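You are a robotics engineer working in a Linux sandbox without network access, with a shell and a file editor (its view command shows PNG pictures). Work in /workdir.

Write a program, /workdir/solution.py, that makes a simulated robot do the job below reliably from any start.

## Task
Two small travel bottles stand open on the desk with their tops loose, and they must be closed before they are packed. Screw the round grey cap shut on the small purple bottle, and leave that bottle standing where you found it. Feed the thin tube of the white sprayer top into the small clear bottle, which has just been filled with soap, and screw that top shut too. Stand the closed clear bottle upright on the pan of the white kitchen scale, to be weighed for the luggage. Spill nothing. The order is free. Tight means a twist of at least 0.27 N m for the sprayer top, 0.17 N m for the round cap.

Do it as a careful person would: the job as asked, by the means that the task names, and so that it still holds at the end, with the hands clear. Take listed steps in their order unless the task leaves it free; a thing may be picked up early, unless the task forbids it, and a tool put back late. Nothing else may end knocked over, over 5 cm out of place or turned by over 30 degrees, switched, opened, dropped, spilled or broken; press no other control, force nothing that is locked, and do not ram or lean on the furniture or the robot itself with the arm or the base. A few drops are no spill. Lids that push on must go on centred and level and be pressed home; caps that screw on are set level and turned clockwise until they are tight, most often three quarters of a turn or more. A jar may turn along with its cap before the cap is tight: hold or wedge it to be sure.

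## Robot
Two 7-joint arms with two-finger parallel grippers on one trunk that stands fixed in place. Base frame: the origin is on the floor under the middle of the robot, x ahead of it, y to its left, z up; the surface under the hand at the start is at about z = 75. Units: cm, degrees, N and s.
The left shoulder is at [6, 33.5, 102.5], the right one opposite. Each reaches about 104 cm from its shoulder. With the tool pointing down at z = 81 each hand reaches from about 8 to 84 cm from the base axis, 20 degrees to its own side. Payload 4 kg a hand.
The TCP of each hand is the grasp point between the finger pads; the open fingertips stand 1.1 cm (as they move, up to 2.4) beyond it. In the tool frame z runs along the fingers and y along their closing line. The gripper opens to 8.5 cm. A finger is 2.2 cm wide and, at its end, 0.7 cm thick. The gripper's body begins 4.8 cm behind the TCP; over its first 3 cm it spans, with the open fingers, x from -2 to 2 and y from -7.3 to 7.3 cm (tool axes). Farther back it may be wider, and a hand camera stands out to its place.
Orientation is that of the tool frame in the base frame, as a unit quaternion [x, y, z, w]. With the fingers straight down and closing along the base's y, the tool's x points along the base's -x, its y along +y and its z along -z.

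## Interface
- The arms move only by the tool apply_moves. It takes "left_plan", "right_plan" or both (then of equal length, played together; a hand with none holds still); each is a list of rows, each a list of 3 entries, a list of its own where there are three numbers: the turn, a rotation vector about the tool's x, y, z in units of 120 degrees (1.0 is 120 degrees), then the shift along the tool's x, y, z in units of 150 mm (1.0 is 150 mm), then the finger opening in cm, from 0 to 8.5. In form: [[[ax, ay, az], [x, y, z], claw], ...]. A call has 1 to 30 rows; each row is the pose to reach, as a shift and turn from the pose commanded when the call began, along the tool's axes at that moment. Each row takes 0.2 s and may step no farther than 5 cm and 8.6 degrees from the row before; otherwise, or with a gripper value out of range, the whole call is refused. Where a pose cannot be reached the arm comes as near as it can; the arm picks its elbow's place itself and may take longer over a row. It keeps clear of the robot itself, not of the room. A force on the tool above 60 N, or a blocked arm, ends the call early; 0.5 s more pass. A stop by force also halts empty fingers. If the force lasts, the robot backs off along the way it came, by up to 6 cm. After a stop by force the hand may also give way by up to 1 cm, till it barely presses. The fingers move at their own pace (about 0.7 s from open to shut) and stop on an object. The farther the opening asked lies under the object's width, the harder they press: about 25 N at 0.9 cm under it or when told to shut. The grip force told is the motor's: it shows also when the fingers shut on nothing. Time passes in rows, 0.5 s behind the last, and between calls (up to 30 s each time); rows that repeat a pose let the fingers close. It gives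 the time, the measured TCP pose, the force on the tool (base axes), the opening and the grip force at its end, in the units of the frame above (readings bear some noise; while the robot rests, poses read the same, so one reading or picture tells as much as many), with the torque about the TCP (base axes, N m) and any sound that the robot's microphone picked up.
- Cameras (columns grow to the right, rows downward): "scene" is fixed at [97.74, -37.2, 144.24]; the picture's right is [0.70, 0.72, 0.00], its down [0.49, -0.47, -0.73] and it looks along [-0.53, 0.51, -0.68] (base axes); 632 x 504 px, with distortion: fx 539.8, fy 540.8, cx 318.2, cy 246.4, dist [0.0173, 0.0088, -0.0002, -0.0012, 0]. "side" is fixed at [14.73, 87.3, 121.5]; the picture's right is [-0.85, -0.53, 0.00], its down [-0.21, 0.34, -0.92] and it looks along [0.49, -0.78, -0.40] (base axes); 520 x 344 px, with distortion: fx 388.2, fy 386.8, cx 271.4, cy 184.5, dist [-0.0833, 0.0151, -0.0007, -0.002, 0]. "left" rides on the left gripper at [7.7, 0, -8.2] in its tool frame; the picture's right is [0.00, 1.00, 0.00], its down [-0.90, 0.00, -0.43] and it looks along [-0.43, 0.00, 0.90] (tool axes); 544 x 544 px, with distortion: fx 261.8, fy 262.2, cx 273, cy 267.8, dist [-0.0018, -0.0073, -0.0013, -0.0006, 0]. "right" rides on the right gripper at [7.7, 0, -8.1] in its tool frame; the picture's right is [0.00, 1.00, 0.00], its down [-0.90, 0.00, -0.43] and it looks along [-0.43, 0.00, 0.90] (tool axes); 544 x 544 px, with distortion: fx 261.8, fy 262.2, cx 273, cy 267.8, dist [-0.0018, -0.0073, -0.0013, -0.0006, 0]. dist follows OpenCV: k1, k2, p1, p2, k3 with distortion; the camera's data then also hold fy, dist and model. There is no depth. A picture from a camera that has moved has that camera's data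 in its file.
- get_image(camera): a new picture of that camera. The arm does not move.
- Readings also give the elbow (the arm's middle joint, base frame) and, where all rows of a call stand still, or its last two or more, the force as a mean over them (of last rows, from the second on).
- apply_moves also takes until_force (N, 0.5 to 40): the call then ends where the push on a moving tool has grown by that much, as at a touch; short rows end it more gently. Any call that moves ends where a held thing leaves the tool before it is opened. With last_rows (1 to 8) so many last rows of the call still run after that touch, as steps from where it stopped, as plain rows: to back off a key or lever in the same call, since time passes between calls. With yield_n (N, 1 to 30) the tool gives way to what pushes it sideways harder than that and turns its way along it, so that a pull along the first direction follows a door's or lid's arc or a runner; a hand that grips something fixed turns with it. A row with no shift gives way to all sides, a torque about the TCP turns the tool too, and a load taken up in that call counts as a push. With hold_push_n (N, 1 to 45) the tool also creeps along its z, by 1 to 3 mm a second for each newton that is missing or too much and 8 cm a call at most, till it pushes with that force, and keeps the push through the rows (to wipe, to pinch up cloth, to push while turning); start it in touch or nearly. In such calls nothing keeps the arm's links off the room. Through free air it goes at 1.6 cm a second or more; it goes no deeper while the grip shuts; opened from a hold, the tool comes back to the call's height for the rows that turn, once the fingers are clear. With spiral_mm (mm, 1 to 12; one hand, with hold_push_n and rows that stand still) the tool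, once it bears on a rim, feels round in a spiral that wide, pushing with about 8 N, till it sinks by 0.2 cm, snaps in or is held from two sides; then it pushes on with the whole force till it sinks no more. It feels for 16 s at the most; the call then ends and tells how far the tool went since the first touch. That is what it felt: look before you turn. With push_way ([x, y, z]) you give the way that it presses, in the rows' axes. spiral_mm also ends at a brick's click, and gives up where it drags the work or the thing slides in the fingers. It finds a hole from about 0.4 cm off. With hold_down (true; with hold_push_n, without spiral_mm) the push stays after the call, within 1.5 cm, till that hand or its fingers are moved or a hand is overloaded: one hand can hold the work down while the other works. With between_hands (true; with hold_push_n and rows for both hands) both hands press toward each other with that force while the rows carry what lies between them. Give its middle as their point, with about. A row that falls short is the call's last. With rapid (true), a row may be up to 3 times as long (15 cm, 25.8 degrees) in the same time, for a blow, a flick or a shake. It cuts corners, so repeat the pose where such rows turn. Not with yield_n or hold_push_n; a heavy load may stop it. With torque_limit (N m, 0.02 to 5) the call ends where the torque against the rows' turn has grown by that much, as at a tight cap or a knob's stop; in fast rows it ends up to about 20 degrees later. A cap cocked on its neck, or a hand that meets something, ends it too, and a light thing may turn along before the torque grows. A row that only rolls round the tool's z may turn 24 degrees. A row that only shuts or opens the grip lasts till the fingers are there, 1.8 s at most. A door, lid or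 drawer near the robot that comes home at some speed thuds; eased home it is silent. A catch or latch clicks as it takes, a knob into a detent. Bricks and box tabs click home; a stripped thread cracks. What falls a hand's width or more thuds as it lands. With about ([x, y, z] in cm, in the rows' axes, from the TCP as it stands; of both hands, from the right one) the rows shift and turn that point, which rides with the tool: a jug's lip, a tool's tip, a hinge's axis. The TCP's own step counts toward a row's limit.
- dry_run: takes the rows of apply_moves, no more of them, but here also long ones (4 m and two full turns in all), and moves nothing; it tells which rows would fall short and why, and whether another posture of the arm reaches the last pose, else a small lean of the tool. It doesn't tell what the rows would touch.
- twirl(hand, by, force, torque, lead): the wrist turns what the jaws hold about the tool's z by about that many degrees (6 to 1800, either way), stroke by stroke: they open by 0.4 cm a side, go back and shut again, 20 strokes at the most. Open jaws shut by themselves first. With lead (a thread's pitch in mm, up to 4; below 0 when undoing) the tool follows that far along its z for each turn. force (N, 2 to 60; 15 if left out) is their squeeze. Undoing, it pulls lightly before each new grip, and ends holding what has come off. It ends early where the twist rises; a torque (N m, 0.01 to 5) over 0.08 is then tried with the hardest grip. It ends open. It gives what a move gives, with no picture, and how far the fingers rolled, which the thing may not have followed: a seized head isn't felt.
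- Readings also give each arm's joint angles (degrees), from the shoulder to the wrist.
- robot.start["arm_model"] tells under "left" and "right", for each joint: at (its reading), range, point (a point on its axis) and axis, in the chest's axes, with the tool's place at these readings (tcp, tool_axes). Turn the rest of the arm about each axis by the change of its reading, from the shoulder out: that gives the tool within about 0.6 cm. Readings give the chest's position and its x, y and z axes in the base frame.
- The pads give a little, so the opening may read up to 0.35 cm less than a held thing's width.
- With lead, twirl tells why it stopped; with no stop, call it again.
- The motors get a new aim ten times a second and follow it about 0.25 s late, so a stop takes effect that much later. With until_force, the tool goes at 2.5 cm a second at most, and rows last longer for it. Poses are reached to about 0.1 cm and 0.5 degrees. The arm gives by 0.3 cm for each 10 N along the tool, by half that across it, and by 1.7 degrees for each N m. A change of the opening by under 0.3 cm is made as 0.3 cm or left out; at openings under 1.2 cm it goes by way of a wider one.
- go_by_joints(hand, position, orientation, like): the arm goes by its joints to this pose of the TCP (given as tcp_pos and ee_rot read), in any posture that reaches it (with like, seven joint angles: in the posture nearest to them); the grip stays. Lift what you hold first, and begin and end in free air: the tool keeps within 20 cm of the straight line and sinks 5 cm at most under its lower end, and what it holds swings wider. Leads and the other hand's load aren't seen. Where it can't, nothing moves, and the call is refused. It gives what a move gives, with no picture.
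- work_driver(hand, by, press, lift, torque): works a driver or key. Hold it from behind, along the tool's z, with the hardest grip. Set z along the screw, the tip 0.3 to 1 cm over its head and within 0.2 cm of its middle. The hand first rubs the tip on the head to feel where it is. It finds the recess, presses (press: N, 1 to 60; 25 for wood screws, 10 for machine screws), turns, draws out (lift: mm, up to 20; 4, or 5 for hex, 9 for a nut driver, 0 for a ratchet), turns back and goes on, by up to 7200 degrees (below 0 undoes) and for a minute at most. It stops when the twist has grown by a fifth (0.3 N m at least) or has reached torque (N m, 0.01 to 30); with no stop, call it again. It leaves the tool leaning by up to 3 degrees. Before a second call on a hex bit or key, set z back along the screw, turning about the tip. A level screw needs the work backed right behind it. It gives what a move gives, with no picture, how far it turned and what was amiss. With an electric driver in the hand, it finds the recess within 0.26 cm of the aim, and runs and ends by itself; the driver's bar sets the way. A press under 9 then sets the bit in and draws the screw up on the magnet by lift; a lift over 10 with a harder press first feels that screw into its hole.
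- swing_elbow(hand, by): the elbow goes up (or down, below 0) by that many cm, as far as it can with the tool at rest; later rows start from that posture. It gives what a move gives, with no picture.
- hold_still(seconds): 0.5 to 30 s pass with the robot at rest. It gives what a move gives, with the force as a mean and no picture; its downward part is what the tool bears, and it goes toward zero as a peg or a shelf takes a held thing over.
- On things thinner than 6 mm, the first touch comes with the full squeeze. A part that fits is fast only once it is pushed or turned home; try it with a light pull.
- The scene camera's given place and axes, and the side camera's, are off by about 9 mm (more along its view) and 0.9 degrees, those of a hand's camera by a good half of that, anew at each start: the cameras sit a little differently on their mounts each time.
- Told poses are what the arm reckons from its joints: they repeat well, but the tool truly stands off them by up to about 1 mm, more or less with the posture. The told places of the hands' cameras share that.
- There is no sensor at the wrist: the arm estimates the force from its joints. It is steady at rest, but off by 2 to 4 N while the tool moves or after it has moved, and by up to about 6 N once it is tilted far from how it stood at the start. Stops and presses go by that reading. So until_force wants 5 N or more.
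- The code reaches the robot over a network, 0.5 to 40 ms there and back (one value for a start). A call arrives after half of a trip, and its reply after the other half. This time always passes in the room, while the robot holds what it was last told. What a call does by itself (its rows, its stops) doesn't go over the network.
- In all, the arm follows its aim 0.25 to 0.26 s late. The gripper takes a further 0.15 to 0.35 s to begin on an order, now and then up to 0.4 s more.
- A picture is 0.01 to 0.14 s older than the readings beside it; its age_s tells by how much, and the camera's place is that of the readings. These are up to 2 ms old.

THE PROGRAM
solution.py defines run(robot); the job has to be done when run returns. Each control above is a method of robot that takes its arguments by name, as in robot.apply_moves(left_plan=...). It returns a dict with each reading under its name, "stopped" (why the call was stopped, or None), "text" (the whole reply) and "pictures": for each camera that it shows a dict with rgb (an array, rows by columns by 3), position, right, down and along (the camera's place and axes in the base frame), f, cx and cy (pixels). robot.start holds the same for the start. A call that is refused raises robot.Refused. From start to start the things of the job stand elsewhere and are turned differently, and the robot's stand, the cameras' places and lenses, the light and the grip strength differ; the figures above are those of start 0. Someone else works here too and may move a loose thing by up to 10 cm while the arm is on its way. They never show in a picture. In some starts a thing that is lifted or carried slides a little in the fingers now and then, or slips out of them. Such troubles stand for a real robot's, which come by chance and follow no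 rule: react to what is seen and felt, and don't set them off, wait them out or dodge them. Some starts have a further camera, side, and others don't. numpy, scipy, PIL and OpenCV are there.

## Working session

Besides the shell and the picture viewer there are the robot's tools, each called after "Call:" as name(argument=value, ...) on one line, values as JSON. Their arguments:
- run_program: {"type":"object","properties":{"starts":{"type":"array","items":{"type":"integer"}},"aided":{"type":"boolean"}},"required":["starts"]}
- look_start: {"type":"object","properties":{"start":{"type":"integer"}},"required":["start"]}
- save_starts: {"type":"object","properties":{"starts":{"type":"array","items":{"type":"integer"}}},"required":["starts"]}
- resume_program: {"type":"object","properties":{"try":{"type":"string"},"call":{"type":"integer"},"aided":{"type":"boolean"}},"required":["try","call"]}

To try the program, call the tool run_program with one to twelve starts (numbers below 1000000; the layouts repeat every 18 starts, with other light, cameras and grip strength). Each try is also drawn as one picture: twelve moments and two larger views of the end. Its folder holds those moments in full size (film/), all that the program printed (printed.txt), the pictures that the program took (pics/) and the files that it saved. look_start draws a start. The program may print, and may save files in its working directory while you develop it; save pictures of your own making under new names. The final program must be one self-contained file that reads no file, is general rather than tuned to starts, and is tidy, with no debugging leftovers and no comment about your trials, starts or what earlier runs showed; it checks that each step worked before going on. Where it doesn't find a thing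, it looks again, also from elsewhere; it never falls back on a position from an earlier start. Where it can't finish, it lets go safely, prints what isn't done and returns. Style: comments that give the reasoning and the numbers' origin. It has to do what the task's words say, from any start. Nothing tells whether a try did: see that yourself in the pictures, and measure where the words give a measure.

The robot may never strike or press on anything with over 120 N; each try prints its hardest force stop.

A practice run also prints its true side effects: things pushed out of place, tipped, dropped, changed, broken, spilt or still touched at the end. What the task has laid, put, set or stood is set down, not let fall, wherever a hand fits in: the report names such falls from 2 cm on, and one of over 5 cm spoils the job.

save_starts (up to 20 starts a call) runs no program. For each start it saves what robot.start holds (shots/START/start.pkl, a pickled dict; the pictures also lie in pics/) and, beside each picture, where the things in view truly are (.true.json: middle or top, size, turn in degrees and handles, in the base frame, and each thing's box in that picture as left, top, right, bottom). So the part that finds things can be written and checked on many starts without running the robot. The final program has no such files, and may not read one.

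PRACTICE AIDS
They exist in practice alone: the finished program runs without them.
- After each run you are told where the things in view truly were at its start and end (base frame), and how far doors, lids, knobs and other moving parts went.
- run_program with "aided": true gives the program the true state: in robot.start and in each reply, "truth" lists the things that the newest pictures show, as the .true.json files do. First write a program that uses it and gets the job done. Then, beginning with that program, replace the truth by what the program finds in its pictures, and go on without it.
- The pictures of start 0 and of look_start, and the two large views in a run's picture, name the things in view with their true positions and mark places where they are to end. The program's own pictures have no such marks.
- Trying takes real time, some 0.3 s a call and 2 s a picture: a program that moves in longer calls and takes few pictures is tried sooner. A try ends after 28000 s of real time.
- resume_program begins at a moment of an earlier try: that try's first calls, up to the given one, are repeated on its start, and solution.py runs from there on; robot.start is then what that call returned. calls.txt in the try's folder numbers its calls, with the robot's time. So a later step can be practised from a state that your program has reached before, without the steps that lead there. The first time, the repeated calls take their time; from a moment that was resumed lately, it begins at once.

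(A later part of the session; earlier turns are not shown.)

```bash
cd /workdir; cat src/p5_job.py
```

```text
# ------------------------------------------------------------------------------------------------
# The job
# ------------------------------------------------------------------------------------------------

ANY_TURN = (0, -25, 25, -50, 50, -75, 75)      # of a carried bottle about its own axis
ATTEMPTS = 6            # for each stage
EMPTY = 1.2             # fingers that have shut farther hold none of the things
PITCH = 2.5             # mm a turn, of both threads
# Where to feel for a top's seat: the collar has only 0.15 of play on the neck.
PROBES = np.vstack([circles(0.0, [0], 1), circles(0.2, [0], 6), circles(0.0, [0], 1), circles(0.4, [0], 12)])
# Places to look at, for the left hand; the right one takes their mirror images. A picture takes in
# 50 by 30 of the desk, so each place within the arms' reach shows in four or more.
LOOKS = [(46, 26), (63, 26), (80, 24), (80, -6), (63, -6), (46, -6)]
MORE_LOOKS = [(38, 8), (38, 40), (55, 42), (72, 40), (88, 8), (72, 8), (55, 8)]


class Job:
    """The stages and their steps. After a setback the hands let go, look afresh and begin that stage again."""

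    def __init__(self, robot):
        self.link = Link(robot)
        self.hands = left, right = [Hand(self.link, side) for side in ("left", "right")]
        left.other, right.other = right, left
        self.cap, self.sprayer, self.scale = Cap(), Sprayer(), Scale()
        self.purple, self.clear = purple_bottle(self.cap), clear_bottle(self.sprayer)
        self.things = [self.scale, self.purple, self.clear, self.sprayer, self.cap]
        self.planner = Planner(self.hands, self.things, self.scale)
        self.eyes = Eyes(self.link, self.scale)
        self.purple_home = None     # where the purple bottle belongs, once it has been moved

    # ---- getting about

    def boxes(self, hand):
        """The room that the hand takes up, with the tube if it holds the sprayer top."""
        boxes = hand_boxes(hand.opening)
        if hand.held is self.sprayer:
            tube = (hand.in_hand.p + np.outer(np.linspace(0, Sprayer.TUBE, 5), hand.in_hand.R[:, 2])) * [1, 0, 1]
            boxes = np.vstack([boxes, np.stack([tube - [0.6, 0, 0.6], tube + 0.6], 1)])
        return boxes

    def travel(self, hand, plan):
        """Go to the plan's first pose; the other hand makes way unless it is down at work."""
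        other = hand.other
        if not other.way_out:
            try:
                self.park(other)
            except Setback:         # this hand may be what hems it in
                self.park(hand)
                self.park(other)
        hand.travel(plan.route[0], plan.first, self.boxes(hand), self.planner.room(arm=other))

    def park(self, hand):
        if np.linalg.norm(hand.pose.p - hand.rest.p) > 3:
            hand.travel(hand.rest, hand.rest_posture, self.boxes(hand), self.planner.room(arm=hand.other))

    def descend(self, hand, goal, **options):
        hand.way_out.append(hand.pose)
        hand.move(goal, **options)

    def withdraw(self, hand):
        way, hand.way_out = hand.way_out[::-1], []
        if way:
            hand.move(*way)

    def touch_down(self, hand, goal):
        """Lower the hand to goal or till it bears on something; gives how far it stayed above."""
        for _ in range(8):
            before, way = hand.pose.p[2], between(hand.pose, goal, 0.2, 2)
            stopped = hand.play(hand.rows(way[:30]), until_force=8)
            # The force reads up to 4 N off while the arm moves, so a stop counts once it recurs.
            if stopped and (hand.pose.p[2] - goal.p[2] < 0.45 or before - hand.pose.p[2] < 0.15):
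                break
            if not stopped and len(way) <= 30:
                break
        return hand.pose.p[2] - goal.p[2]

    # ---- looking

    def look(self, hand, place):
        """A list with a view of the place from above, or an empty one if this hand cannot get there."""
        room = self.planner.room(arm=hand.other) if hand.other.way_out else Room([])
        for plan in hand.choose(look_routes(place), self.boxes(hand), room, [0.0, 0.5, 0.5] * 3)[:2]:
            try:
                self.travel(hand, plan)
            except Refusal:
                continue
            return [self.eyes.shoot(hand)]
        return []

    def survey(self):
        """Find all things afresh; if one is missing, look again from other places."""
        seated = [bottle.top for bottle in (self.purple, self.clear) if bottle.capped]
        sought = [thing for thing in self.things if thing not in seated]
        views = []
        for places, leniency in ((LOOKS, 1.0), (MORE_LOOKS, 0.85)):
            for hand, side in zip(self.hands, (1, -1)):
                if hand.asked < WIDE:
                    hand.grip(WIDE)
                own = [view for x, y in places for view in self.look(hand, np.array([x, side * y, DESK]))]
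                self.eyes.calibrate(hand, own)
                views += own
            self.planner.on_desk += bare_desk(views)
            self.eyes.find(sought, views, leniency)
            missing = [thing for thing in sought if thing.pose is None]
            if not missing:
                return
            for thing in missing:
                if isinstance(thing, Top):      # it may have rolled
                    thing.forget()

    def check_scale(self):
        """See from above, with the nearer of the free hands, that the scale is still where it was."""
        for hand in sorted(self.hands, key=lambda hand: np.linalg.norm(hand.pose.p - self.scale.place)):
            views = [] if hand.held else self.look(hand, self.scale.place)
            if views:
                self.eyes.confirm(self.scale, views)
                return

    def need(self, *things):
        for thing in things:
            if thing.pose is None:
                raise Unfinished(f"the {thing.name} is nowhere to be seen")

    # ---- taking and carrying

    def grasp(self, hand, thing, plan):
        """Go down the plan's route, looking before each leg, and shut the fingers on the thing."""
        planned = thing.pose
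        hand.grip(thing.OPEN)
        self.travel(hand, plan)
        views = []
        for leg, goal in enumerate(plan.route[1:] + plan.route[-1:]):
            arrived = leg == len(plan.route) - 1
            views.append(self.eyes.shoot(hand))
            self.eyes.confirm(thing, views, insist=not arrived)     # from so near, a top hides its bottle
            goal = carried(thing.pose, seen_from(planned, goal))
            if not arrived:
                self.descend(hand, goal, step=2.0)
            elif np.linalg.norm(goal.p - hand.pose.p) > 0.1:
                hand.move(goal)
        if not thing.WIDTHS[0] < hand.grip(0) < thing.WIDTHS[1]:
            hand.grip(thing.OPEN)
            self.eyes.doubts += [(thing, thing.row(thing.pose)[:2])] * 2
            raise Setback(f"the fingers did not shut on the {thing.name}")
        p, R = seen_from(hand.pose, thing.pose)
        # The pads have centred it and turned it into their plane.
        R = turn(np.degrees(np.cross(R[:, 2], unit(R[:, 2] * [1, 0, 1])))) @ R
        hand.held, hand.in_hand, hand.taken_by = thing, Pose(p * [1, 0, 1], R), plan
        self.planner.on_desk.append(thing.place)

    def hold(self, hand, bottle, plan):
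        """Take the bottle from the side and leave it standing."""
        self.grasp(hand, bottle, plan)
        self.eyes.sight_stood(hand)

    def let_go(self, hand):
        wider = Bottle.OPEN if isinstance(hand.held, Bottle) else min(hand.opening + 1.6, WIDE)
        hand.held = None
        hand.grip(wider)
        self.withdraw(hand)

    def leave(self, hand):
        """Let go of a thing that has been set down, and see that it stays."""
        thing = hand.held
        self.let_go(hand)
        self.eyes.confirm(thing, [self.eyes.shoot(hand)])

    def carry(self, hand, bottle, plan, goal):
        """Take the held bottle along the plan's route, gently so that nothing slops, and stand it down."""
        _, *way, down, back, up = plan.route
        hand.way_out = [lifted(hand.pose, self.boxes(hand))]
        hand.move(way[0], step=0.7)
        for pose in way[1:]:
            hand.way_out = []
            hand.move(pose, step=1.6, angle=5)
        self.eyes.sight_carried(hand)
        down = placing(hand.in_hand, goal, UP, down.R)
        hand.move(Pose(np.append(down.p[:2], max(hand.pose.p[2], down.p[2] + 0.6)), down.R))
        # Feel for the floor right down to the desk, in case the scale has been moved away.
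        floor = DESK - 0.7 + self.touch_down(hand, shifted(down, (DESK - 0.7 - goal[2]) * UP))
        note("floor", floor - goal[2])
        bottle.pose = Pose(goal, np.eye(3))
        hand.way_out = [up, back]
        if abs(floor - goal[2]) > 0.9:      # half the scale's height
            self.let_go(hand)
            raise Setback(f"the {bottle.name} did not come to stand where it should")
        self.leave(hand)

    def carry_on(self, hand, bottle, goal, turns, high=False):
        """Carry the held bottle to goal and stand it there, if this grasp allows."""
        other = hand.other
        self.park(other)
        plans = self.planner.carries(hand, bottle, hand.pose, hand.joints, goal, turns,
                                     self.planner.room(arm=other), high)
        if plans:
            self.carry(hand, bottle, plans[0], goal)
        return bool(plans)

    def remove(self, bottle, goals):
        """Take the bottle to the first of the goals that can be got to, and tell whether there was one."""
        turns = (0,) if bottle is self.purple else ANY_TURN     # the purple one is to end as it stood
        for high in (False, True):
            for goal in goals:
                found = self.planner.removal(bottle, goal, turns, high)
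                if found:
                    hand, plan = found
                    self.hold(hand, bottle, plan)
                    if bottle is self.purple and self.purple_home is None:
                        self.purple_home = bottle.place
                    if not self.carry_on(hand, bottle, goal, turns, high):
                        raise hand.dead_end(f"no way for the {bottle.name}")
                    return True
        return False

    # ---- closing a bottle

    def close(self, bottle):
        """Close the bottle where it stands if both hands get at it there, else at a free spot."""
        if bottle.top.pose is None and bottle.turned is not None:
            bottle.capped = True        # a top that was lost on its way may well have fallen onto the neck
        self.need(*[bottle] if bottle.capped else [bottle, bottle.top])
        station, moves = self.planner.station(bottle, bottle.place), 0
        while not station:
            if moves == 4 or not self.make_room(bottle):
                raise Unfinished(f"no two hands get at the {bottle.name} and its top")
            station, moves = self.planner.station(bottle, bottle.place), moves + 1
        holder, worker = station.holder, station.worker
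        self.hold(holder, bottle, station.hold)
        if not bottle.capped:
            bottle.turned = 0.0
            (self.set_cap if bottle is self.purple else self.feed_sprayer)(worker, holder, bottle)
        if not worker.way_out:
            self.reach_top(worker, holder, bottle)
        self.screw(worker, bottle)
        self.park(worker)
        return holder

    def make_room(self, bottle):
        """Take the bottle to where both hands get at it. Failing that, lay its top elsewhere, or else
        set aside a bottle that hems them in. Tells whether anything could be done."""
        if self.remove(bottle, self.planner.work_spots(bottle)):
            return True
        relay = not bottle.capped and self.planner.relay(bottle)
        if relay:
            hand, take, lay, pose = relay
            self.pick(hand, bottle.top, take)
            hand.taken_by, bottle.top.pose = lay, pose
            self.put_down(hand)
            self.leave(hand)
            return True
        place = bottle.place if bottle.capped else bottle.top.place
        near = [other for other in (self.purple, self.clear)        # within the length of a hand
                if other.pose is not None and 0 < np.linalg.norm(other.place - place) < 18]
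        return any(self.remove(other, self.planner.far_spots(other, place))
                   for other in sorted(near, key=lambda other: np.linalg.norm(other.place - place)))

    def pick(self, hand, top, plan):
        """Take the top, and lift it straight off the desk before the hand backs away."""
        self.grasp(hand, top, plan)
        hand.way_out[1:] = [shifted(hand.pose, 3.0 * UP)]
        self.withdraw(hand)

    def screw_plan(self, hand, holder, bottle):
        plans = self.planner.screws(hand, bottle.place, azimuth_of(holder.pose.R[:, 2]),
                                    self.planner.room(skip=[bottle.top]), self.planner.room(arm=holder))
        if not plans:
            raise holder.dead_end(f"no way to the top of the {bottle.name}")
        return plans[0]

    def lower_top(self, hand, holder, bottle, R, gaps):
        """Bring the held top down by those gaps over its seat, aiming anew with both cameras at each."""
        def over(gap):
            return placing(hand.in_hand, bottle.place + bottle.top.seat.p + gap * UP, bottle.top.seat.R[:, 2], R)

        for gap in gaps:
            self.descend(hand, over(gap), step=1.0)
            for _ in range(3):
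                self.eyes.sight_top(hand, holder)
                off = np.linalg.norm(over(gap).p - hand.pose.p)
                if off > 0.05:
                    hand.move(over(gap), step=1.0)
                if off < 0.5:
                    break
        hand.way_out.append(hand.pose)
        self.feel_for_seat(hand, over(0.0))
        bottle.capped, hand.held = True, None
        bottle.top.forget()

    def feel_for_seat(self, hand, seat):
        """Lower the top onto the neck. If it stays on the rim, try again a little to the sides."""
        rim = -np.inf
        for k, aside in enumerate(PROBES):
            if k:
                hand.move(shifted(hand.pose, 0.9 * UP), shifted(hand.pose, 0.9 * UP + aside - PROBES[k - 1]), step=0.5)
            height = self.touch_down(hand, shifted(seat, aside - 0.4 * UP)) - 0.4
            note("short", aside.round(2), "%.2f" % height)
            # On the rim the cap stands 0.85 over its seat and the collar 0.55; heights are seen to 0.2.
            if height > 1.5 or hand.opening < hand.held.WIDTHS[0]:
                break
            if height < max(0.27, rim - 0.35):
                return
            rim = max(rim, height)
        raise Setback(f"the {hand.held.name} does not go on")

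    def set_cap(self, hand, holder, bottle):
        screw = self.screw_plan(hand, holder, bottle)
        picks = self.planner.picks(hand, self.cap, self.planner.room(arm=holder))
        if not picks:
            raise holder.dead_end("no way to take the round cap")
        self.pick(hand, self.cap, picks[0])
        self.travel(hand, screw)
        self.lower_top(hand, holder, bottle, screw.route[0].R, (3.0,))      # lower down the cap hides the neck
        hand.way_out = [shifted(hand.pose, 7.5 * UP)]

    def feed_sprayer(self, hand, holder, bottle):
        room = self.planner.room(skip=[self.sprayer, bottle], arm=holder)
        for pick in self.planner.picks(hand, self.sprayer, self.planner.room(arm=holder)):
            feeds = self.planner.feeds(hand, seen_from(pick.route[-1], self.sprayer.pose), bottle.place,
                                       azimuth_of(holder.pose.R[:, 2]), room)
            if feeds:
                break
        else:
            raise holder.dead_end("no way to feed the tube in")
        self.pick(hand, self.sprayer, pick)
        self.travel(hand, feeds[0])
        entry = bottle.mouth + Sprayer.TUBE - Sprayer.seat.p[2]         # the tube's tip is level with the mouth
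        self.lower_top(hand, holder, bottle, feeds[0].route[0].R, (entry + 2.0, entry + 0.7))
        hand.way_out = way_off(hand.pose)[::-1]
        hand.grip(hand.opening + 1.1)
        self.withdraw(hand)

    def reach_top(self, hand, holder, bottle):
        """Take the top that sits on the bottle from above; its width tells that it is there."""
        top, plan = bottle.top, self.screw_plan(hand, holder, bottle)
        hand.grip(Cap.OPEN)
        self.travel(hand, plan)
        self.descend(hand, Pose(bottle.place + 12.5 * UP, plan.route[0].R))
        hand.asked = 2 * top.radius + 1.2
        # The fingertips go to the collar's lower rim, or to CAP_GRIP over the cap's.
        tips = top.seat.p[2] + (CAP_GRIP - 0.3 if top is self.cap else -0.7)
        hand.move(Pose(bottle.place + (tips + fingertip(2 * top.radius)) * UP, plan.route[0].R), step=1.0)
        hand.way_out = [shifted(hand.pose, 7.5 * UP)]
        if hand.grip(0) < 2 * top.radius - 0.35:       # the bare necks are 0.6 or more narrower
            bottle.capped, bottle.turned = False, None
            raise Setback(f"the {top.name} is not on its bottle")

    def stroke(self, hand, first, way, twist):
        """Turn the top by one stroke, on (way 1) or off (-1), and roll the open hand back to first.

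        Gives how far the fingers turned, and whether the twist stopped them.
        """
        if way < 0:
            hand.roll(STROKE)
        reply = self.link.call("twirl", hand=hand.side, by=way * STROKE, force=15, torque=twist, lead=way * PITCH)
        hand.asked = hand.opening
        if reply["stopped"] and "twist" not in reply["stopped"]:
            raise Setback(f"the {hand.side} hand was stopped: {reply['stopped']}")
        back = turn_between(hand.pose.R, first.R)[2]
        if abs(back) > 20:
            hand.roll(back)
        return reply["fingers rolled"], bool(reply["stopped"])

    def screw(self, hand, bottle):
        """Turn the top stroke by stroke till the twist has stopped the wrist several times in a row."""
        top, first = bottle.top, hand.pose
        twist, firm = top.TWIST, 0
        for _ in range(18):     # the longer thread takes 7 strokes; the rest is for finding its start
            rolled, stopped = self.stroke(hand, first, 1, twist)
            bottle.turned += rolled
            firm = 0 if not stopped else firm + 1 if rolled < 25 else 1
            note("stroke", bottle.turned, rolled, stopped, twist)
            if firm == top.PULLS:
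                break
            # Past the thread's end it is the bottle that turns: a weak grip holds it to about 0.4 N m.
            if rolled >= 25 and bottle.turned > top.THREAD + STROKE:
                twist = max(twist - 0.04, 0.8 * top.TWIST)
        else:
            raise Setback(f"the {top.name} does not get tight")
        if bottle.turned < top.THREAD / 2:
            for _ in range(int(bottle.turned / STROKE) + 2):    # back off, so that it drops level
                self.stroke(hand, first, -1, 1.5 * twist)
            bottle.turned = 0.0
            raise Setback(f"the {top.name} went on askew")
        bottle.tight = True
        self.withdraw(hand)

    # ---- the stages

    def close_purple(self):
        if not self.purple.tight:
            self.leave(self.close(self.purple))
        self.need(self.purple)

    def put_back(self):
        """Bring the purple bottle back to where it was found, if it had to be moved."""
        if self.purple_home is not None:
            self.need(self.purple)
            if np.linalg.norm(self.purple.place - self.purple_home) > 1:
                if not self.remove(self.purple, [self.purple_home]):
                    raise Unfinished("no hand can take it there")
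            self.purple_home = None

    def close_clear(self):
        """The holder keeps the bottle, so that it can go straight on to the scale."""
        if not self.clear.tight:
            self.close(self.clear)

    def weigh(self):
        if not self.clear.tight:
            raise Unfinished("it is not closed")
        self.need(self.clear, self.scale)
        if np.linalg.norm(self.clear.place - self.scale.pan) > 3:
            self.check_scale()
            holder = next((hand for hand in self.hands if hand.held), None)
            if not holder or not self.carry_on(holder, self.clear, self.scale.pan, ANY_TURN):
                self.release()
                if not self.remove(self.clear, [self.scale.pan]):
                    raise Unfinished("no hand can take it there")
            self.check_scale()

    def put_down(self, hand):
        """Set down what the hand still holds: a bottle where it is, a top where it came from."""
        if isinstance(hand.held, Bottle):
            foot = carried(hand.pose, hand.in_hand).p
            height = foot[2] - floor_under(foot, self.scale, hand.held.radius)
            hand.held.pose = Pose(foot - height * UP, np.eye(3))
            if height > 0.2 and hand.opening > EMPTY:
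                self.touch_down(hand, shifted(hand.pose, -(height + 0.3) * UP))
            back = shifted(hand.pose, -4.0 * hand.pose.R[:, 2] + 2.5 * UP)
            hand.way_out = hand.way_out or [lifted(back, hand_boxes(Bottle.OPEN)), back]
        elif hand.opening < EMPTY:
            hand.held.forget()
        else:
            self.withdraw(hand)
            self.travel(hand, hand.taken_by)
            self.descend(hand, shifted(hand.taken_by.route[-1], 2.0 * UP))
            self.touch_down(hand, hand.taken_by.route[-1])

    def release(self):
        """Empty both hands and lift them clear, the one that works on a top first."""
        for hand in sorted(self.hands, key=lambda hand: isinstance(hand.held, Bottle)):
            for _ in range(3):
                try:
                    if hand.held:
                        self.put_down(hand)
                    if hand.held or hand.way_out:
                        self.let_go(hand)
                    if lifted(hand.pose, self.boxes(hand)).p[2] > hand.pose.p[2] + 1.5:
                        hand.move(lifted(hand.pose, self.boxes(hand)))
                    break
                except Setback as trouble:
                    print("While letting go:", trouble)

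    def run(self):
        goals = {self.close_purple: "closing the purple bottle",
                 self.put_back: "standing the purple bottle where it was found",
                 self.close_clear: "closing the clear bottle",
                 self.weigh: "standing the clear bottle on the scale"}
        surveyed, reasons = False, {}
        for stage in (self.close_purple, self.put_back, self.close_clear, self.weigh, self.put_back):
            for _ in range(ATTEMPTS):
                before = reasons.get(stage)
                try:
                    if not surveyed:
                        self.survey()
                    surveyed, reasons[stage] = True, None
                    stage()
                    break
                except (Setback, Unfinished) as trouble:
                    print(f"Trouble in {goals[stage]}: {trouble}")
                    surveyed, reasons[stage] = False, str(trouble)
                    self.release()
                    if isinstance(trouble, Unfinished) and str(trouble) == before:     # a fresh look has not helped
                        break
        self.release()
        for stage, reason in reasons.items():
            if reason:
                print(f"Not done: {goals[stage]} ({reason})")


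def run(robot):
    Job(robot).run()
```

```bash
cd /workdir; cat src/p4_plan.py src/p2_things.py
```

```text
# ------------------------------------------------------------------------------------------------
# Planning: which hand does what, and from which side
# ------------------------------------------------------------------------------------------------

STROKE = 80.0           # of the wrist; a longer one would swing the knuckles into the holder's camera
CAP_GRIP = 1.3          # fingertips this far above the cap's rim stay clear of the holder's fingers

Station = namedtuple("Station", "cost holder worker hold")


def lifted(pose, boxes):
    """The pose raised till the whole hand is at SAFE_HEIGHT."""
    lowest = (box_points(boxes, 2) @ pose.R.T + pose.p)[:, 2].min()
    return shifted(pose, max(0.0, DESK + SAFE_HEIGHT - lowest) * UP)


def side_route(place, azimuth, pitch, height):
    """Down to a grasp on a bottle's side, with the bottle 1 cm beyond the TCP, mid pad."""
    R = aim(azimuth, pitch)
    grasp = Pose(place + height * UP - R[:, 2], R)
    return [lifted(shifted(grasp, -5.0 * R[:, 2]), hand_boxes(Bottle.OPEN)),
            shifted(grasp, -4.0 * R[:, 2] + 2.5 * UP), grasp]


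def side_grasps(hand, bottle, routes, costs, room, others):
    """Plans for such routes. As they shut, the pads must not catch one of the others that lies by the bottle."""
    grasps = stacked([route[-1] for route in routes])
    gaps = np.min([others.hand_gap(grasps, hand_boxes(opening)[:2])
                   for opening in np.linspace(2 * bottle.radius, Bottle.OPEN, 3)], axis=0)
    # The grasp is shifted after a close look at the bottle alone, so the errors of both places add up.
    costs = np.where(gaps < MARGIN, np.inf, costs + 6 * np.maximum(0, 2 * MARGIN - gaps))
    return hand.choose(routes, hand_boxes(Bottle.OPEN), room, costs)


def cap_route(pose, azimuth):
    """Straight down to the standing cap."""
    grasp = Pose(pose.p + (CAP_GRIP + fingertip(2 * Cap.radius)) * UP, aim(azimuth, 90))
    return [shifted(grasp, SAFE_HEIGHT * UP), shifted(grasp, 4.0 * UP), grasp]


def sprayer_route(pose, way, lean, by_hood):
    """Down to the collar, or to the hood where the collar is hemmed in.

    The hand leans by lean toward the hood (below 0, toward the tube). With way 1 its camera is on
    the tube's side, with -1 opposite.
    """
    level = unit(pose.R[:, 2] * [1, 1, 0])
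    R, a = aim(azimuth_of(way * level), 90 - way * lean), np.radians(lean)
    # The pads' lower corner stops 0.25 over the desk. Their front corner goes so far that they
    # cover the collar, or stays just behind it.
    front = pose.p + level * (-1.05 if by_hood else 0.95 + lean / 100)
    front[2] = pose.p[2] - Sprayer.rest.p[2] + 0.25 + 2.2 * max(np.sin(a), 0.0)
    grasp = Pose(front - R @ [way * 1.1, 0, fingertip(2 * Sprayer.radius)], R)
    back = abs(lean) / 9
    return [shifted(grasp, -back * R[:, 2] + (SAFE_HEIGHT - back * np.cos(a)) * UP),
            shifted(grasp, -3.0 * R[:, 2] + 1.5 * UP), grasp]


def pick_routes(top, pose, anyhow):
    """Routes to a top that lies at that pose, each with its cost."""
    if isinstance(top, Cap):
        return [(cap_route(pose, azimuth), 0.0) for azimuth in range(-180, 180, 30)]
    if anyhow:
        return [(sprayer_route(pose, way, lean, by_hood), 2.0 * by_hood + abs(lean) / 15)
                for lean in (-35, -20, 5, 20, 35, 45) for way in (1, -1) for by_hood in {False, lean > 0}]
    # A lean of about 45 degrees leaves the hand a good slope both here and over the bottle.
    # The hood is only pushed on, so it is no handle for setting the top on.
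    return [(sprayer_route(pose, 1, lean, False), cost) for lean, cost in ((45, 0.0), (37, 0.6))]


def placing(in_hand, place, axis, R):
    """The tool pose, with axes as near to R as can be, that has a held thing at place and along axis."""
    now = R @ in_hand.R[:, 2]
    hinge = np.cross(now, axis)
    R = turn(unit(hinge + 1e-12) * np.degrees(np.arctan2(np.linalg.norm(hinge), now @ axis))) @ R
    return Pose(place - R @ in_hand.p, R)


def feed_route(in_hand, place, azimuth):
    """With the tube down from over the bottle to the seat, and away along the fingers' own line.

    The hand has tipped over for this, so its camera is underneath and sees the tube and the mouth.
    """
    tube = in_hand.R[:, 2]
    R = aim(azimuth + 180, np.degrees(np.arctan2(tube[2], -tube[0])))
    seat = placing(in_hand, place + Sprayer.seat.p, -UP, R)
    return [shifted(seat, (SAFE_HEIGHT + Sprayer.TUBE) * UP - Sprayer.seat.p), seat, *way_off(seat)]


def way_off(seat):
    """Back from a seated sprayer top till the pads, 3.8 long, have left its collar; then up."""
    away = shifted(seat, -3.5 * seat.R[:, 2] + 1.0 * UP)
    return [shifted(seat, 1.0 * UP), away, lifted(away, hand_boxes(4.0))]


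def screw_route(place, holder_azimuth):
    """From above down to the top and through one stroke, with the camera away from the holder.

    At 9.3 over the bottle's foot the TCP is about as low as it gets with either top.
    """
    first, last = (aim(holder_azimuth + s * STROKE / 2, 90) for s in (1, -1))
    return [Pose(place + 17.0 * UP, first), Pose(place + 9.3 * UP, first),
            Pose(place + 9.3 * UP, last), Pose(place + 17.0 * UP, last)]


def look_routes(place):
    """Poses that have the place 26 below the camera and 20 degrees up its picture, clear of the fingers."""
    routes = []
    for pitch in (60, 72, 85):
        for azimuth in (0, -30, 30):
            R = aim(azimuth, pitch)         # the camera sits at [7.7, 0, -8.15] and looks 25.5 degrees steeper
            camera = place + 26.0 * (UP - heading(azimuth) / np.tan(np.radians(pitch + 5.5)))
            routes.append([Pose(camera - R @ [7.7, 0, -8.15], R)] * 2)
    return routes


class Planner:
    """Weighs grasps and routes. A cost is a posture's strain, plus a little for each thing that is less safe."""

    def __init__(self, hands, things, scale):
        self.hands, self.things, self.scale = hands, things, scale
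        self.on_desk = []           # places seen bare, or where things have stood: the desk lies between them

    def room(self, skip=(), arm=None):
        """The things but those in skip and those in a hand; with arm, also that arm and what it holds."""
        held = [hand.held for hand in self.hands if hand is not arm]
        things = [thing for thing in self.things if thing not in skip and thing not in held]
        room = Room(np.vstack([thing.points() for thing in things]), scale=self.scale)
        return room if arm is None else room.with_arm(arm.chain, arm.joints, arm.opening)

    def inside(self, place):
        """How far a place lies inside the part of the desk that is known."""
        known = self.on_desk + [t.place for t in self.things if t.place is not None]
        if self.scale.place is not None:
            known = known + list((self.scale.points() + self.scale.place) / 2)      # it may overhang
        hull = cv2.convexHull(np.array(known, np.float32)[:, :2].copy())
        return cv2.pointPolygonTest(hull, (float(place[0]), float(place[1])), True)

    def picks(self, hand, top, room, anyhow=False):
        """Ways to take the top so that it can be set on its bottle, or with anyhow in whatever way."""
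        routes, costs = zip(*pick_routes(top, top.pose, anyhow))
        return hand.choose(routes, hand_boxes(top.OPEN), room, costs)

    def feeds(self, hand, in_hand, place, holder_azimuth, room):
        """Ways to feed the tube in; at right angles to the holder the two cameras tell the most."""
        angles = [sign * angle for sign in (1, -1) for angle in (90, 105, 120, 135, 150)]
        routes = [feed_route(in_hand, place, holder_azimuth + angle) for angle in angles]
        costs = [(abs(angle) - 90) / 60 for angle in angles]
        return hand.choose(routes, hand_boxes(3.6), room, costs, margin=0.5)

    def station(self, bottle, place, good_enough=3.0):
        """The easiest way to close the bottle at that place, or None."""
        top, others = bottle.top, self.room(skip=[bottle])
        room = Room(np.vstack([others.points, bottle.hull + place]), scale=others.scale)
        emptied = self.room(skip=[bottle, top])
        # (pitch, height): the flatter the holder, the more room above; the plug under it needs 1.2.
        grips = [(22, 3.1, 0.0)] + ([] if isinstance(top, Sprayer) else [(20, 4.7, 2.0)])
        kinds = [(azimuth, *grip) for azimuth in range(-110, 111, 10) for grip in grips]
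        routes = [side_route(place, *kind[:3]) for kind in kinds]
        best = None
        for holder in self.hands:
            worker = holder.other
            upright = [screw_route(place, azimuth) for azimuth in (-60, 60)]
            if not worker.choose(upright, hand_boxes(4.2), Room([])):
                continue
            if not bottle.capped and not self.picks(worker, top, room):
                continue
            for hold in side_grasps(holder, bottle, routes, [kind[3] for kind in kinds], room, others):
                if best and (hold.cost >= best.cost or best.cost < good_enough):
                    break
                arm = (holder.chain, hold.last, 2 * bottle.radius)
                cost = hold.cost + self.work(worker, bottle, place, kinds[hold.index][0],
                                             room.with_arm(*arm), emptied, emptied.with_arm(*arm))
                if cost < (best.cost if best else np.inf):
                    best = Station(cost, holder, worker, hold)
        return best

    def screws(self, hand, place, holder_azimuth, emptied, beside_holder):
        """Ways to screw the top down."""
        # How the two hands lie to each other is fixed and leaves room; only the arms need checking.
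        room = Room(emptied.points, beside_holder.balls, emptied.scale)
        return hand.choose([screw_route(place, holder_azimuth)], hand_boxes(4.2), room)

    def work(self, hand, bottle, place, holder_azimuth, room, emptied, beside_holder):
        """What the second hand's part costs with the holder in place."""
        screws = self.screws(hand, place, holder_azimuth, emptied, beside_holder)
        top = bottle.top
        if not screws or bottle.capped:
            return screws[0].cost if screws else np.inf
        for pick in self.picks(hand, top, room):
            if not isinstance(top, Sprayer):
                return screws[0].cost + pick.cost
            feeds = self.feeds(hand, seen_from(pick.route[-1], top.pose), place, holder_azimuth, beside_holder)
            if feeds:
                return screws[0].cost + pick.cost + feeds[0].cost
        return np.inf

    def free_spots(self, thing, xs):
        """Places on the known desk with room round them, each with a cost: the way there and the crowding."""
        points = self.room(skip=[thing]).points
        for spot in (np.array([x, y, DESK]) for x in xs for y in range(-32, 33, 4)):
            free = np.linalg.norm(points[:, :2] - spot[:2], axis=1).min()
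            if free > 5.5 and self.inside(spot) > -1.0 and floor_under(spot, self.scale, 4.0) == DESK:
                yield spot, np.linalg.norm(spot - thing.place) / 15 - min(free, 12) / 4

    def work_spots(self, bottle):
        """Free places where the bottle can be closed, the best first; both arms reach (56, 0) best."""
        spots = [(cost + np.linalg.norm(spot[:2] - [56, 0]) / 12, *spot)
                 for spot, cost in self.free_spots(bottle, range(44, 72, 4))
                 if np.linalg.norm(spot - bottle.place) > 2]
        found = []
        for cost, *spot in sorted(spots)[:24]:
            station = self.station(bottle, np.array(spot), good_enough=5.0)
            if station:
                found.append((station.cost + cost, *spot))
            if len(found) >= 3:
                break
        return [np.array(spot) for _, *spot in sorted(found)]

    def relay(self, bottle):
        """For a top that lies awkwardly: a hand, its plans to take it and lay it down, and its pose there; or None."""
        top = bottle.top
        was, room, emptied = top.pose, self.room(), self.room(skip=[top])
        yaws = range(-60, 61, 20) if isinstance(top, Sprayer) else (0,)
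        spots = [(spot, yaw, cost) for spot, cost in self.free_spots(top, range(56, 77, 4)) for yaw in yaws]
        poses = [top.lying(np.append(spot[:2], yaw), None) for spot, yaw, _ in spots]
        takes = [(hand, take) for hand in self.hands for take in self.picks(hand, top, room, anyhow=True)[:3]]
        routes = [pick_routes(top, pose, False)[6 * isinstance(top, Cap)][0] for pose in poses]
        handy = [plan for hand in self.hands
                 for plan in hand.choose(routes, hand_boxes(top.OPEN), emptied, [cost for *_, cost in spots])]
        for plan in sorted(handy, key=lambda plan: plan.cost)[:12]:
            pose = poses[plan.index]
            for hand, take in sorted(takes, key=lambda pair: pair[1].cost):
                route = [carried(pose, seen_from(was, step)) for step in take.route]
                lays = hand.choose([route], hand_boxes(top.OPEN), emptied)
                if lays:
                    top.pose = pose
                    helps = self.station(bottle, bottle.place) or self.work_spots(bottle)
                    top.pose = was
                    if helps:
                        return hand, take, lays[0], pose
                    break
        return None

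    def far_spots(self, bottle, place):
        """Free places for a bottle that must be out of the way of that place, the best first."""
        spots = [(cost - min(np.linalg.norm(spot - place), 25) / 3, *spot)
                 for spot, cost in self.free_spots(bottle, range(44, 72, 4))]
        return [np.array(spot) for _, *spot in sorted(spots)[:6]]

    def carries(self, hand, bottle, grasp, posture, goal, turns, room, high=False):
        """Ways to carry the bottle upright to goal: low, so that it stays standing if it slips."""
        start, points = bottle.place, room.points
        aside = np.cross(UP, unit(goal - start + 1e-6))
        bends = [(part, s * offset) for offset in (6, 12, 19) for s in (1, -1) for part in (0.25, 0.5, 0.75)]
        on_scale = max(start[2], goal[2]) > DESK + 1
        # At 3.4 it still clears the scale when it has slid down in the fingers by a centimetre or so.
        heights = [3.4, 4.4] if on_scale else [1.2, 3.4, 4.4]
        for height in [SAFE_HEIGHT] if high else heights:
            routes, costs = [], []
            for part, offset in [(0.5, 0)] + bends:
                corners = np.array([start, start + part * (goal - start) + offset * aside, goal])
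                corners[:, 2] = DESK + height
                line = np.vstack([np.linspace(a, b, 25) for a, b in zip(corners, corners[1:])])
                tall = points[points[:, 2] > DESK + height - 1.3]
                gaps = np.linalg.norm(line[:, None, :2] - tall[:, :2], axis=2).min(1, initial=99) - bottle.radius
                if gaps.min() < min(1.5, gaps[0] - 0.1, gaps[-1] - 0.1) or self.inside(corners[1]) < -3:
                    continue
                for by in turns:
                    poses = [Pose(at + turn(t * by * UP) @ (grasp.p - start), turn(t * by * UP) @ grasp.R)
                             for at, t in zip([*corners, goal], (0, part, 1, 1))]
                    back = shifted(poses[-1], -4.0 * poses[-1].R[:, 2] + 2.5 * UP)
                    routes.append([grasp, *poses, back, lifted(back, hand_boxes(Bottle.OPEN))])
                    costs.append(abs(offset) / 10 + abs(by) / 90 + height / 3)
                if len(routes) >= 5 * len(turns):
                    break
            plans = hand.choose(routes, hand_boxes(Bottle.OPEN), room, costs, start=posture)
            if plans:
                return plans
        return []

    def removal(self, bottle, goal, turns, high):
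        """The hand and the grasp that take the bottle to goal most easily, or None."""
        kinds = [(azimuth, pitch, cost) for azimuth in range(-75, 76, 15)
                 for pitch, cost in ((40, 0.0), (30, 0.3), (50, 0.5), (22, 1.0))]
        routes = [side_route(bottle.place, azimuth, pitch, 4.0) for azimuth, pitch, _ in kinds]
        # The clutter stands at the back of the desk, so a grasp from the front is the safest.
        costs = [cost + (azimuth / 60) ** 2 for azimuth, _, cost in kinds]
        room, emptied = self.room(), self.room(skip=[bottle])
        grasps = [(plan.cost, i, plan.index, plan) for i, hand in enumerate(self.hands)
                  for plan in side_grasps(hand, bottle, routes, costs, room, emptied)[:8]]
        best = None
        for cost, i, _, plan in sorted(grasps):
            if best and cost + 1.5 > best[0]:
                break
            hand = self.hands[i]
            carries = self.carries(hand, bottle, plan.route[-1], plan.last, goal, turns,
                                   emptied.with_arm(hand.other.chain, hand.other.rest_posture, WIDE), high)
            if carries and (not best or cost + carries[0].cost < best[0]):
                best = (cost + carries[0].cost, hand, plan)
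        return best and best[1:]


# ------------------------------------------------------------------------------------------------
# The things of the job. Their measures were taken from close pictures; z runs along a thing's axis.
# ------------------------------------------------------------------------------------------------

class Thing:
    """hull: points that a hand must keep off. outline: its edges. spots: places on it and their tints.

    OPEN: how far the fingers open for it. WIDTHS: between these the opening reads when they hold it.
    FOUND, STILL_THERE: the least verdicts of a search of the desk and of a close look; they lie
    between what the thing itself scores and what anything else on the desk does.
    """

    REACH = 96.0            # from the robot's axis: farther out no hand could take it
    yaws = (0.0,)           # to try in a search; one will do for a round thing that stands
    yaw_per_cm = 0.0        # the turn that shifts its outline about as much as 1 cm does
    rest = Pose(np.zeros(3), np.eye(3))     # how it lies on a surface, at a yaw of 0

    def __init__(self):
        self.pose = None    # while it is not known, or sits on a bottle
        self.circle = (np.zeros(2), self.REACH)     # where to search for it

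    def forget(self, within=None):
        """Give up its pose; it will be sought within that distance of it, or else anywhere in reach."""
        self.circle = (self.row(self.pose)[:2], within) if within else (np.zeros(2), self.REACH)
        self.pose = None

    @property
    def sketch(self):
        """The part of its outline by which a search shortlists places."""
        return self.outline

    @property
    def place(self):
        return None if self.pose is None else self.pose.p

    def points(self):
        return np.zeros((0, 3)) if self.pose is None else self.hull @ self.pose.R.T + self.pose.p

    def resting(self, rows, scale):
        """The poses for rows of x, y and yaw, on the desk or on the scale."""
        yaw = turn(rows[:, 2:] * UP)
        foot = np.column_stack([rows[:, :2], np.zeros(len(rows))])
        foot[:, 2] = floor_under(foot, scale)
        return Pose(foot + yaw @ self.rest.p, yaw @ self.rest.R)

    def lying(self, row, scale):
        return Pose(*(part[0] for part in self.resting(row[None], scale)))

    def row(self, pose):
        """The other way round: x, y and yaw of a pose."""
        yaw = pose.R @ self.rest.R.T
        return np.append((pose.p - yaw @ self.rest.p)[:2], azimuth_of(yaw[:, 0]))


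class Top(Thing):
    """seat: its pose on its bottle before it is turned. THREAD, SINK: how far it then turns and sinks.

    It is tight once the twist has reached TWIST (N m) at PULLS strokes in a row. The wrist's reading
    strays, so that is 0.15 or more over the twist that the task asks for.
    """

    REACH = 88.0            # it is taken from above


class Cap(Top):
    """Its place is the middle of its rim."""

    name, radius = "round cap", 1.52
    OPEN, WIDTHS = 5.4, (2.7, 3.3)
    FOUND, STILL_THERE = 1.05, 0.62
    seat, THREAD, SINK = Pose(6.65 * UP, np.eye(3)), 350.0, 0.28
    TWIST, PULLS = 0.32, 2
    hull = circles(1.55, (0.4, 1.7, 3.0))
    head = in_air = outline = np.vstack([wall(1.51, 0, 2.4, 5), ring(1.5, 0, 20, NEAR), ring(1.51, 3.05, 24, FAR, 0.6)])
    # It is a shade bluer than the desk round it.
    spots = [(circles(0.6, (0.8, 2.2), 3), "lilac", 0.6), (circles(3.1, (1.5,), 8), "lilac", -0.6),
             (circles(0.6, (0.8, 2.2), 3), "pale", 0.5)]


class Sprayer(Top):
    """Its place is the middle of its ribbed collar; z runs along the tube."""

    name, radius = "sprayer top", 1.22
    OPEN, WIDTHS = 4.2, (1.6, 2.7)
    FOUND, STILL_THERE = 0.62, 0.47
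    TUBE = 6.65             # from the collar's middle to the tube's tip
    seat, THREAD, SINK = Pose(7.9 * UP, turn([180, 0, 0])), 530.0, 0.42
    TWIST, PULLS = 0.45, 3  # its seal gives by some degrees after the first pull
    yaws, yaw_per_cm = np.arange(0.0, 360.0, 15.0), 20.0
    rest = Pose(1.29 * UP, turn([0, 83, 0]))        # on its collar and its hood, the tube 7 degrees up
    hull = np.vstack([circles(1.22, (-0.65, 0.65)), circles(1.0, (-3.0, -2.2, -1.4)),
                      circles(0.3, np.linspace(1.5, TUBE, 7), 3)])
    head = np.vstack([wall(1.24, -0.6, 0.6, 3), ring(1.18, 0.67, 12, NEAR), ring(1.17, -0.6, 12, NEAR),
                      wall(0.9, -2.9, -0.8, 4), ring(0.93, -3.02, 10), ring(0.58, -2.55, 6)])
    sketch = np.vstack([head, wall(0.32, 0.9, 1.7, 2)])     # without the tube, which any straight edge resembles
    outline = np.vstack([sketch, wall(0.12, 2.0, 6.6, 8)])
    in_air = np.vstack([outline, wall(0.12, 2.0, 6.65, 14)])       # off the white desk the tube shows well
    spots = [(circles(0.7, (-0.3, 0.2), 4), "pale", 0.2)]


class Bottle(Thing):
    """Its place is the middle of its foot."""

    OPEN = 6.6

    def __init__(self, name, radius, mouth, top, body, neck, spots, verdicts):
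        super().__init__()
        self.FOUND, self.STILL_THERE = verdicts
        self.WIDTHS = (2 * radius - 0.45, 2 * radius + 0.2)
        self.name, self.radius, self.mouth, self.top = name, radius, mouth, top
        self.body, self.neck, self.spots = np.vstack(body), np.vstack(neck), spots
        self.capped = self.tight = False
        self.turned = None  # how far its top has been turned, from when a hand set out to fetch that

    @property
    def hull(self):
        own = circles(self.radius, np.linspace(0.5, self.mouth, 8))
        return np.vstack([own, self.top.hull @ self.top.seat.R.T + self.top.seat.p]) if self.capped else own

    def points(self):
        """A bottle that a new search has missed most likely still stands where it stood."""
        if self.pose is None and self.circle[1] < self.REACH:
            return self.hull + [*self.circle[0], DESK]
        return super().points()

    @property
    def outline(self):
        if not self.capped:
            return np.vstack([self.body, self.neck])
        return np.vstack([self.body, moved(self.top.head, shifted(self.top.seat, -self.tight * self.top.SINK * UP))])


def purple_bottle(top):
    return Bottle("purple bottle", 1.6, 7.5, top,
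                  body=[wall(1.6, 0.3, 5.5, 7), ring(1.6, 5.5, 20, NEAR), ring(1.6, 0.3, 16, NEAR)],
                  neck=[ring(0.94, 7.52, 20), wall(0.97, 6.8, 7.5, 1)],
                  spots=[(circles(0.8, (0.8, 2.0, 3.2), 4), "violet", 0.5)], verdicts=(0.78, 0.55))


def clear_bottle(top):
    return Bottle("clear bottle", 1.45, 7.8, top,
                  body=[wall(1.38, 0.2, 5.3, 8), ring(1.45, 0.3, 16, NEAR), ring(1.32, 2.85, 16), ring(1.4, 5.5, 12)],
                  neck=[ring(0.92, 6.5, 10), ring(0.9, 7.7, 16)],
                  spots=[(circles(0.6, (2.0, 2.8), 4), "soap", 0.3)], verdicts=(0.58, 0.43))


class Scale(Thing):
    """Its place is the middle of its foot; x runs from its display to its far end."""

    name = "kitchen scale"
    LENGTH, WIDTH, HEIGHT = 22.0, 17.0, 1.8
    FOUND, STILL_THERE = 0.8, 0.5
    PAN = np.array([1.8, 0.0, HEIGHT])          # the middle of the part behind the display and the key
    KEY = np.array([-8.65, -5.45, HEIGHT])
    yaws, yaw_per_cm, radius = np.arange(0.0, 360.0, 6.0), 6.0, 1.0
    rest = Pose(-KEY * [1, 1, 0], np.eye(3))    # a search turns it about its black key
    hull = frame(LENGTH, WIDTH, (0, 0, HEIGHT), 16, 0.0)[:, :3]
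    outline = np.vstack([moved(ring(0.9, 0.1, 16), Pose(KEY, np.eye(3))), frame(2.3, 6.0, (-8.6, 0, HEIGHT), 5, 0.1),
                         frame(LENGTH, WIDTH, (0, 0, HEIGHT), 8, 2.5)])
    spots = [(KEY + circles(0.65, (0.1,), 6), "dark", 0.2), (KEY + circles(1.6, (0.0,), 6), "pale", 0.2)]

    @property
    def pan(self):
        return self.pose.p + self.pose.R @ self.PAN

    def covers(self, points, margin):
        local = np.abs((points - self.pose.p) @ self.pose.R)
        return (local[..., 0] < self.LENGTH / 2 + margin) & (local[..., 1] < self.WIDTH / 2 + margin)


def floor_under(points, scale, margin=0.0):
    """The height of what things stand on there: the scale, if it is known, or the desk."""
    if scale is None or scale.pose is None:
        return DESK
    return DESK + scale.HEIGHT * scale.covers(points, margin)
```

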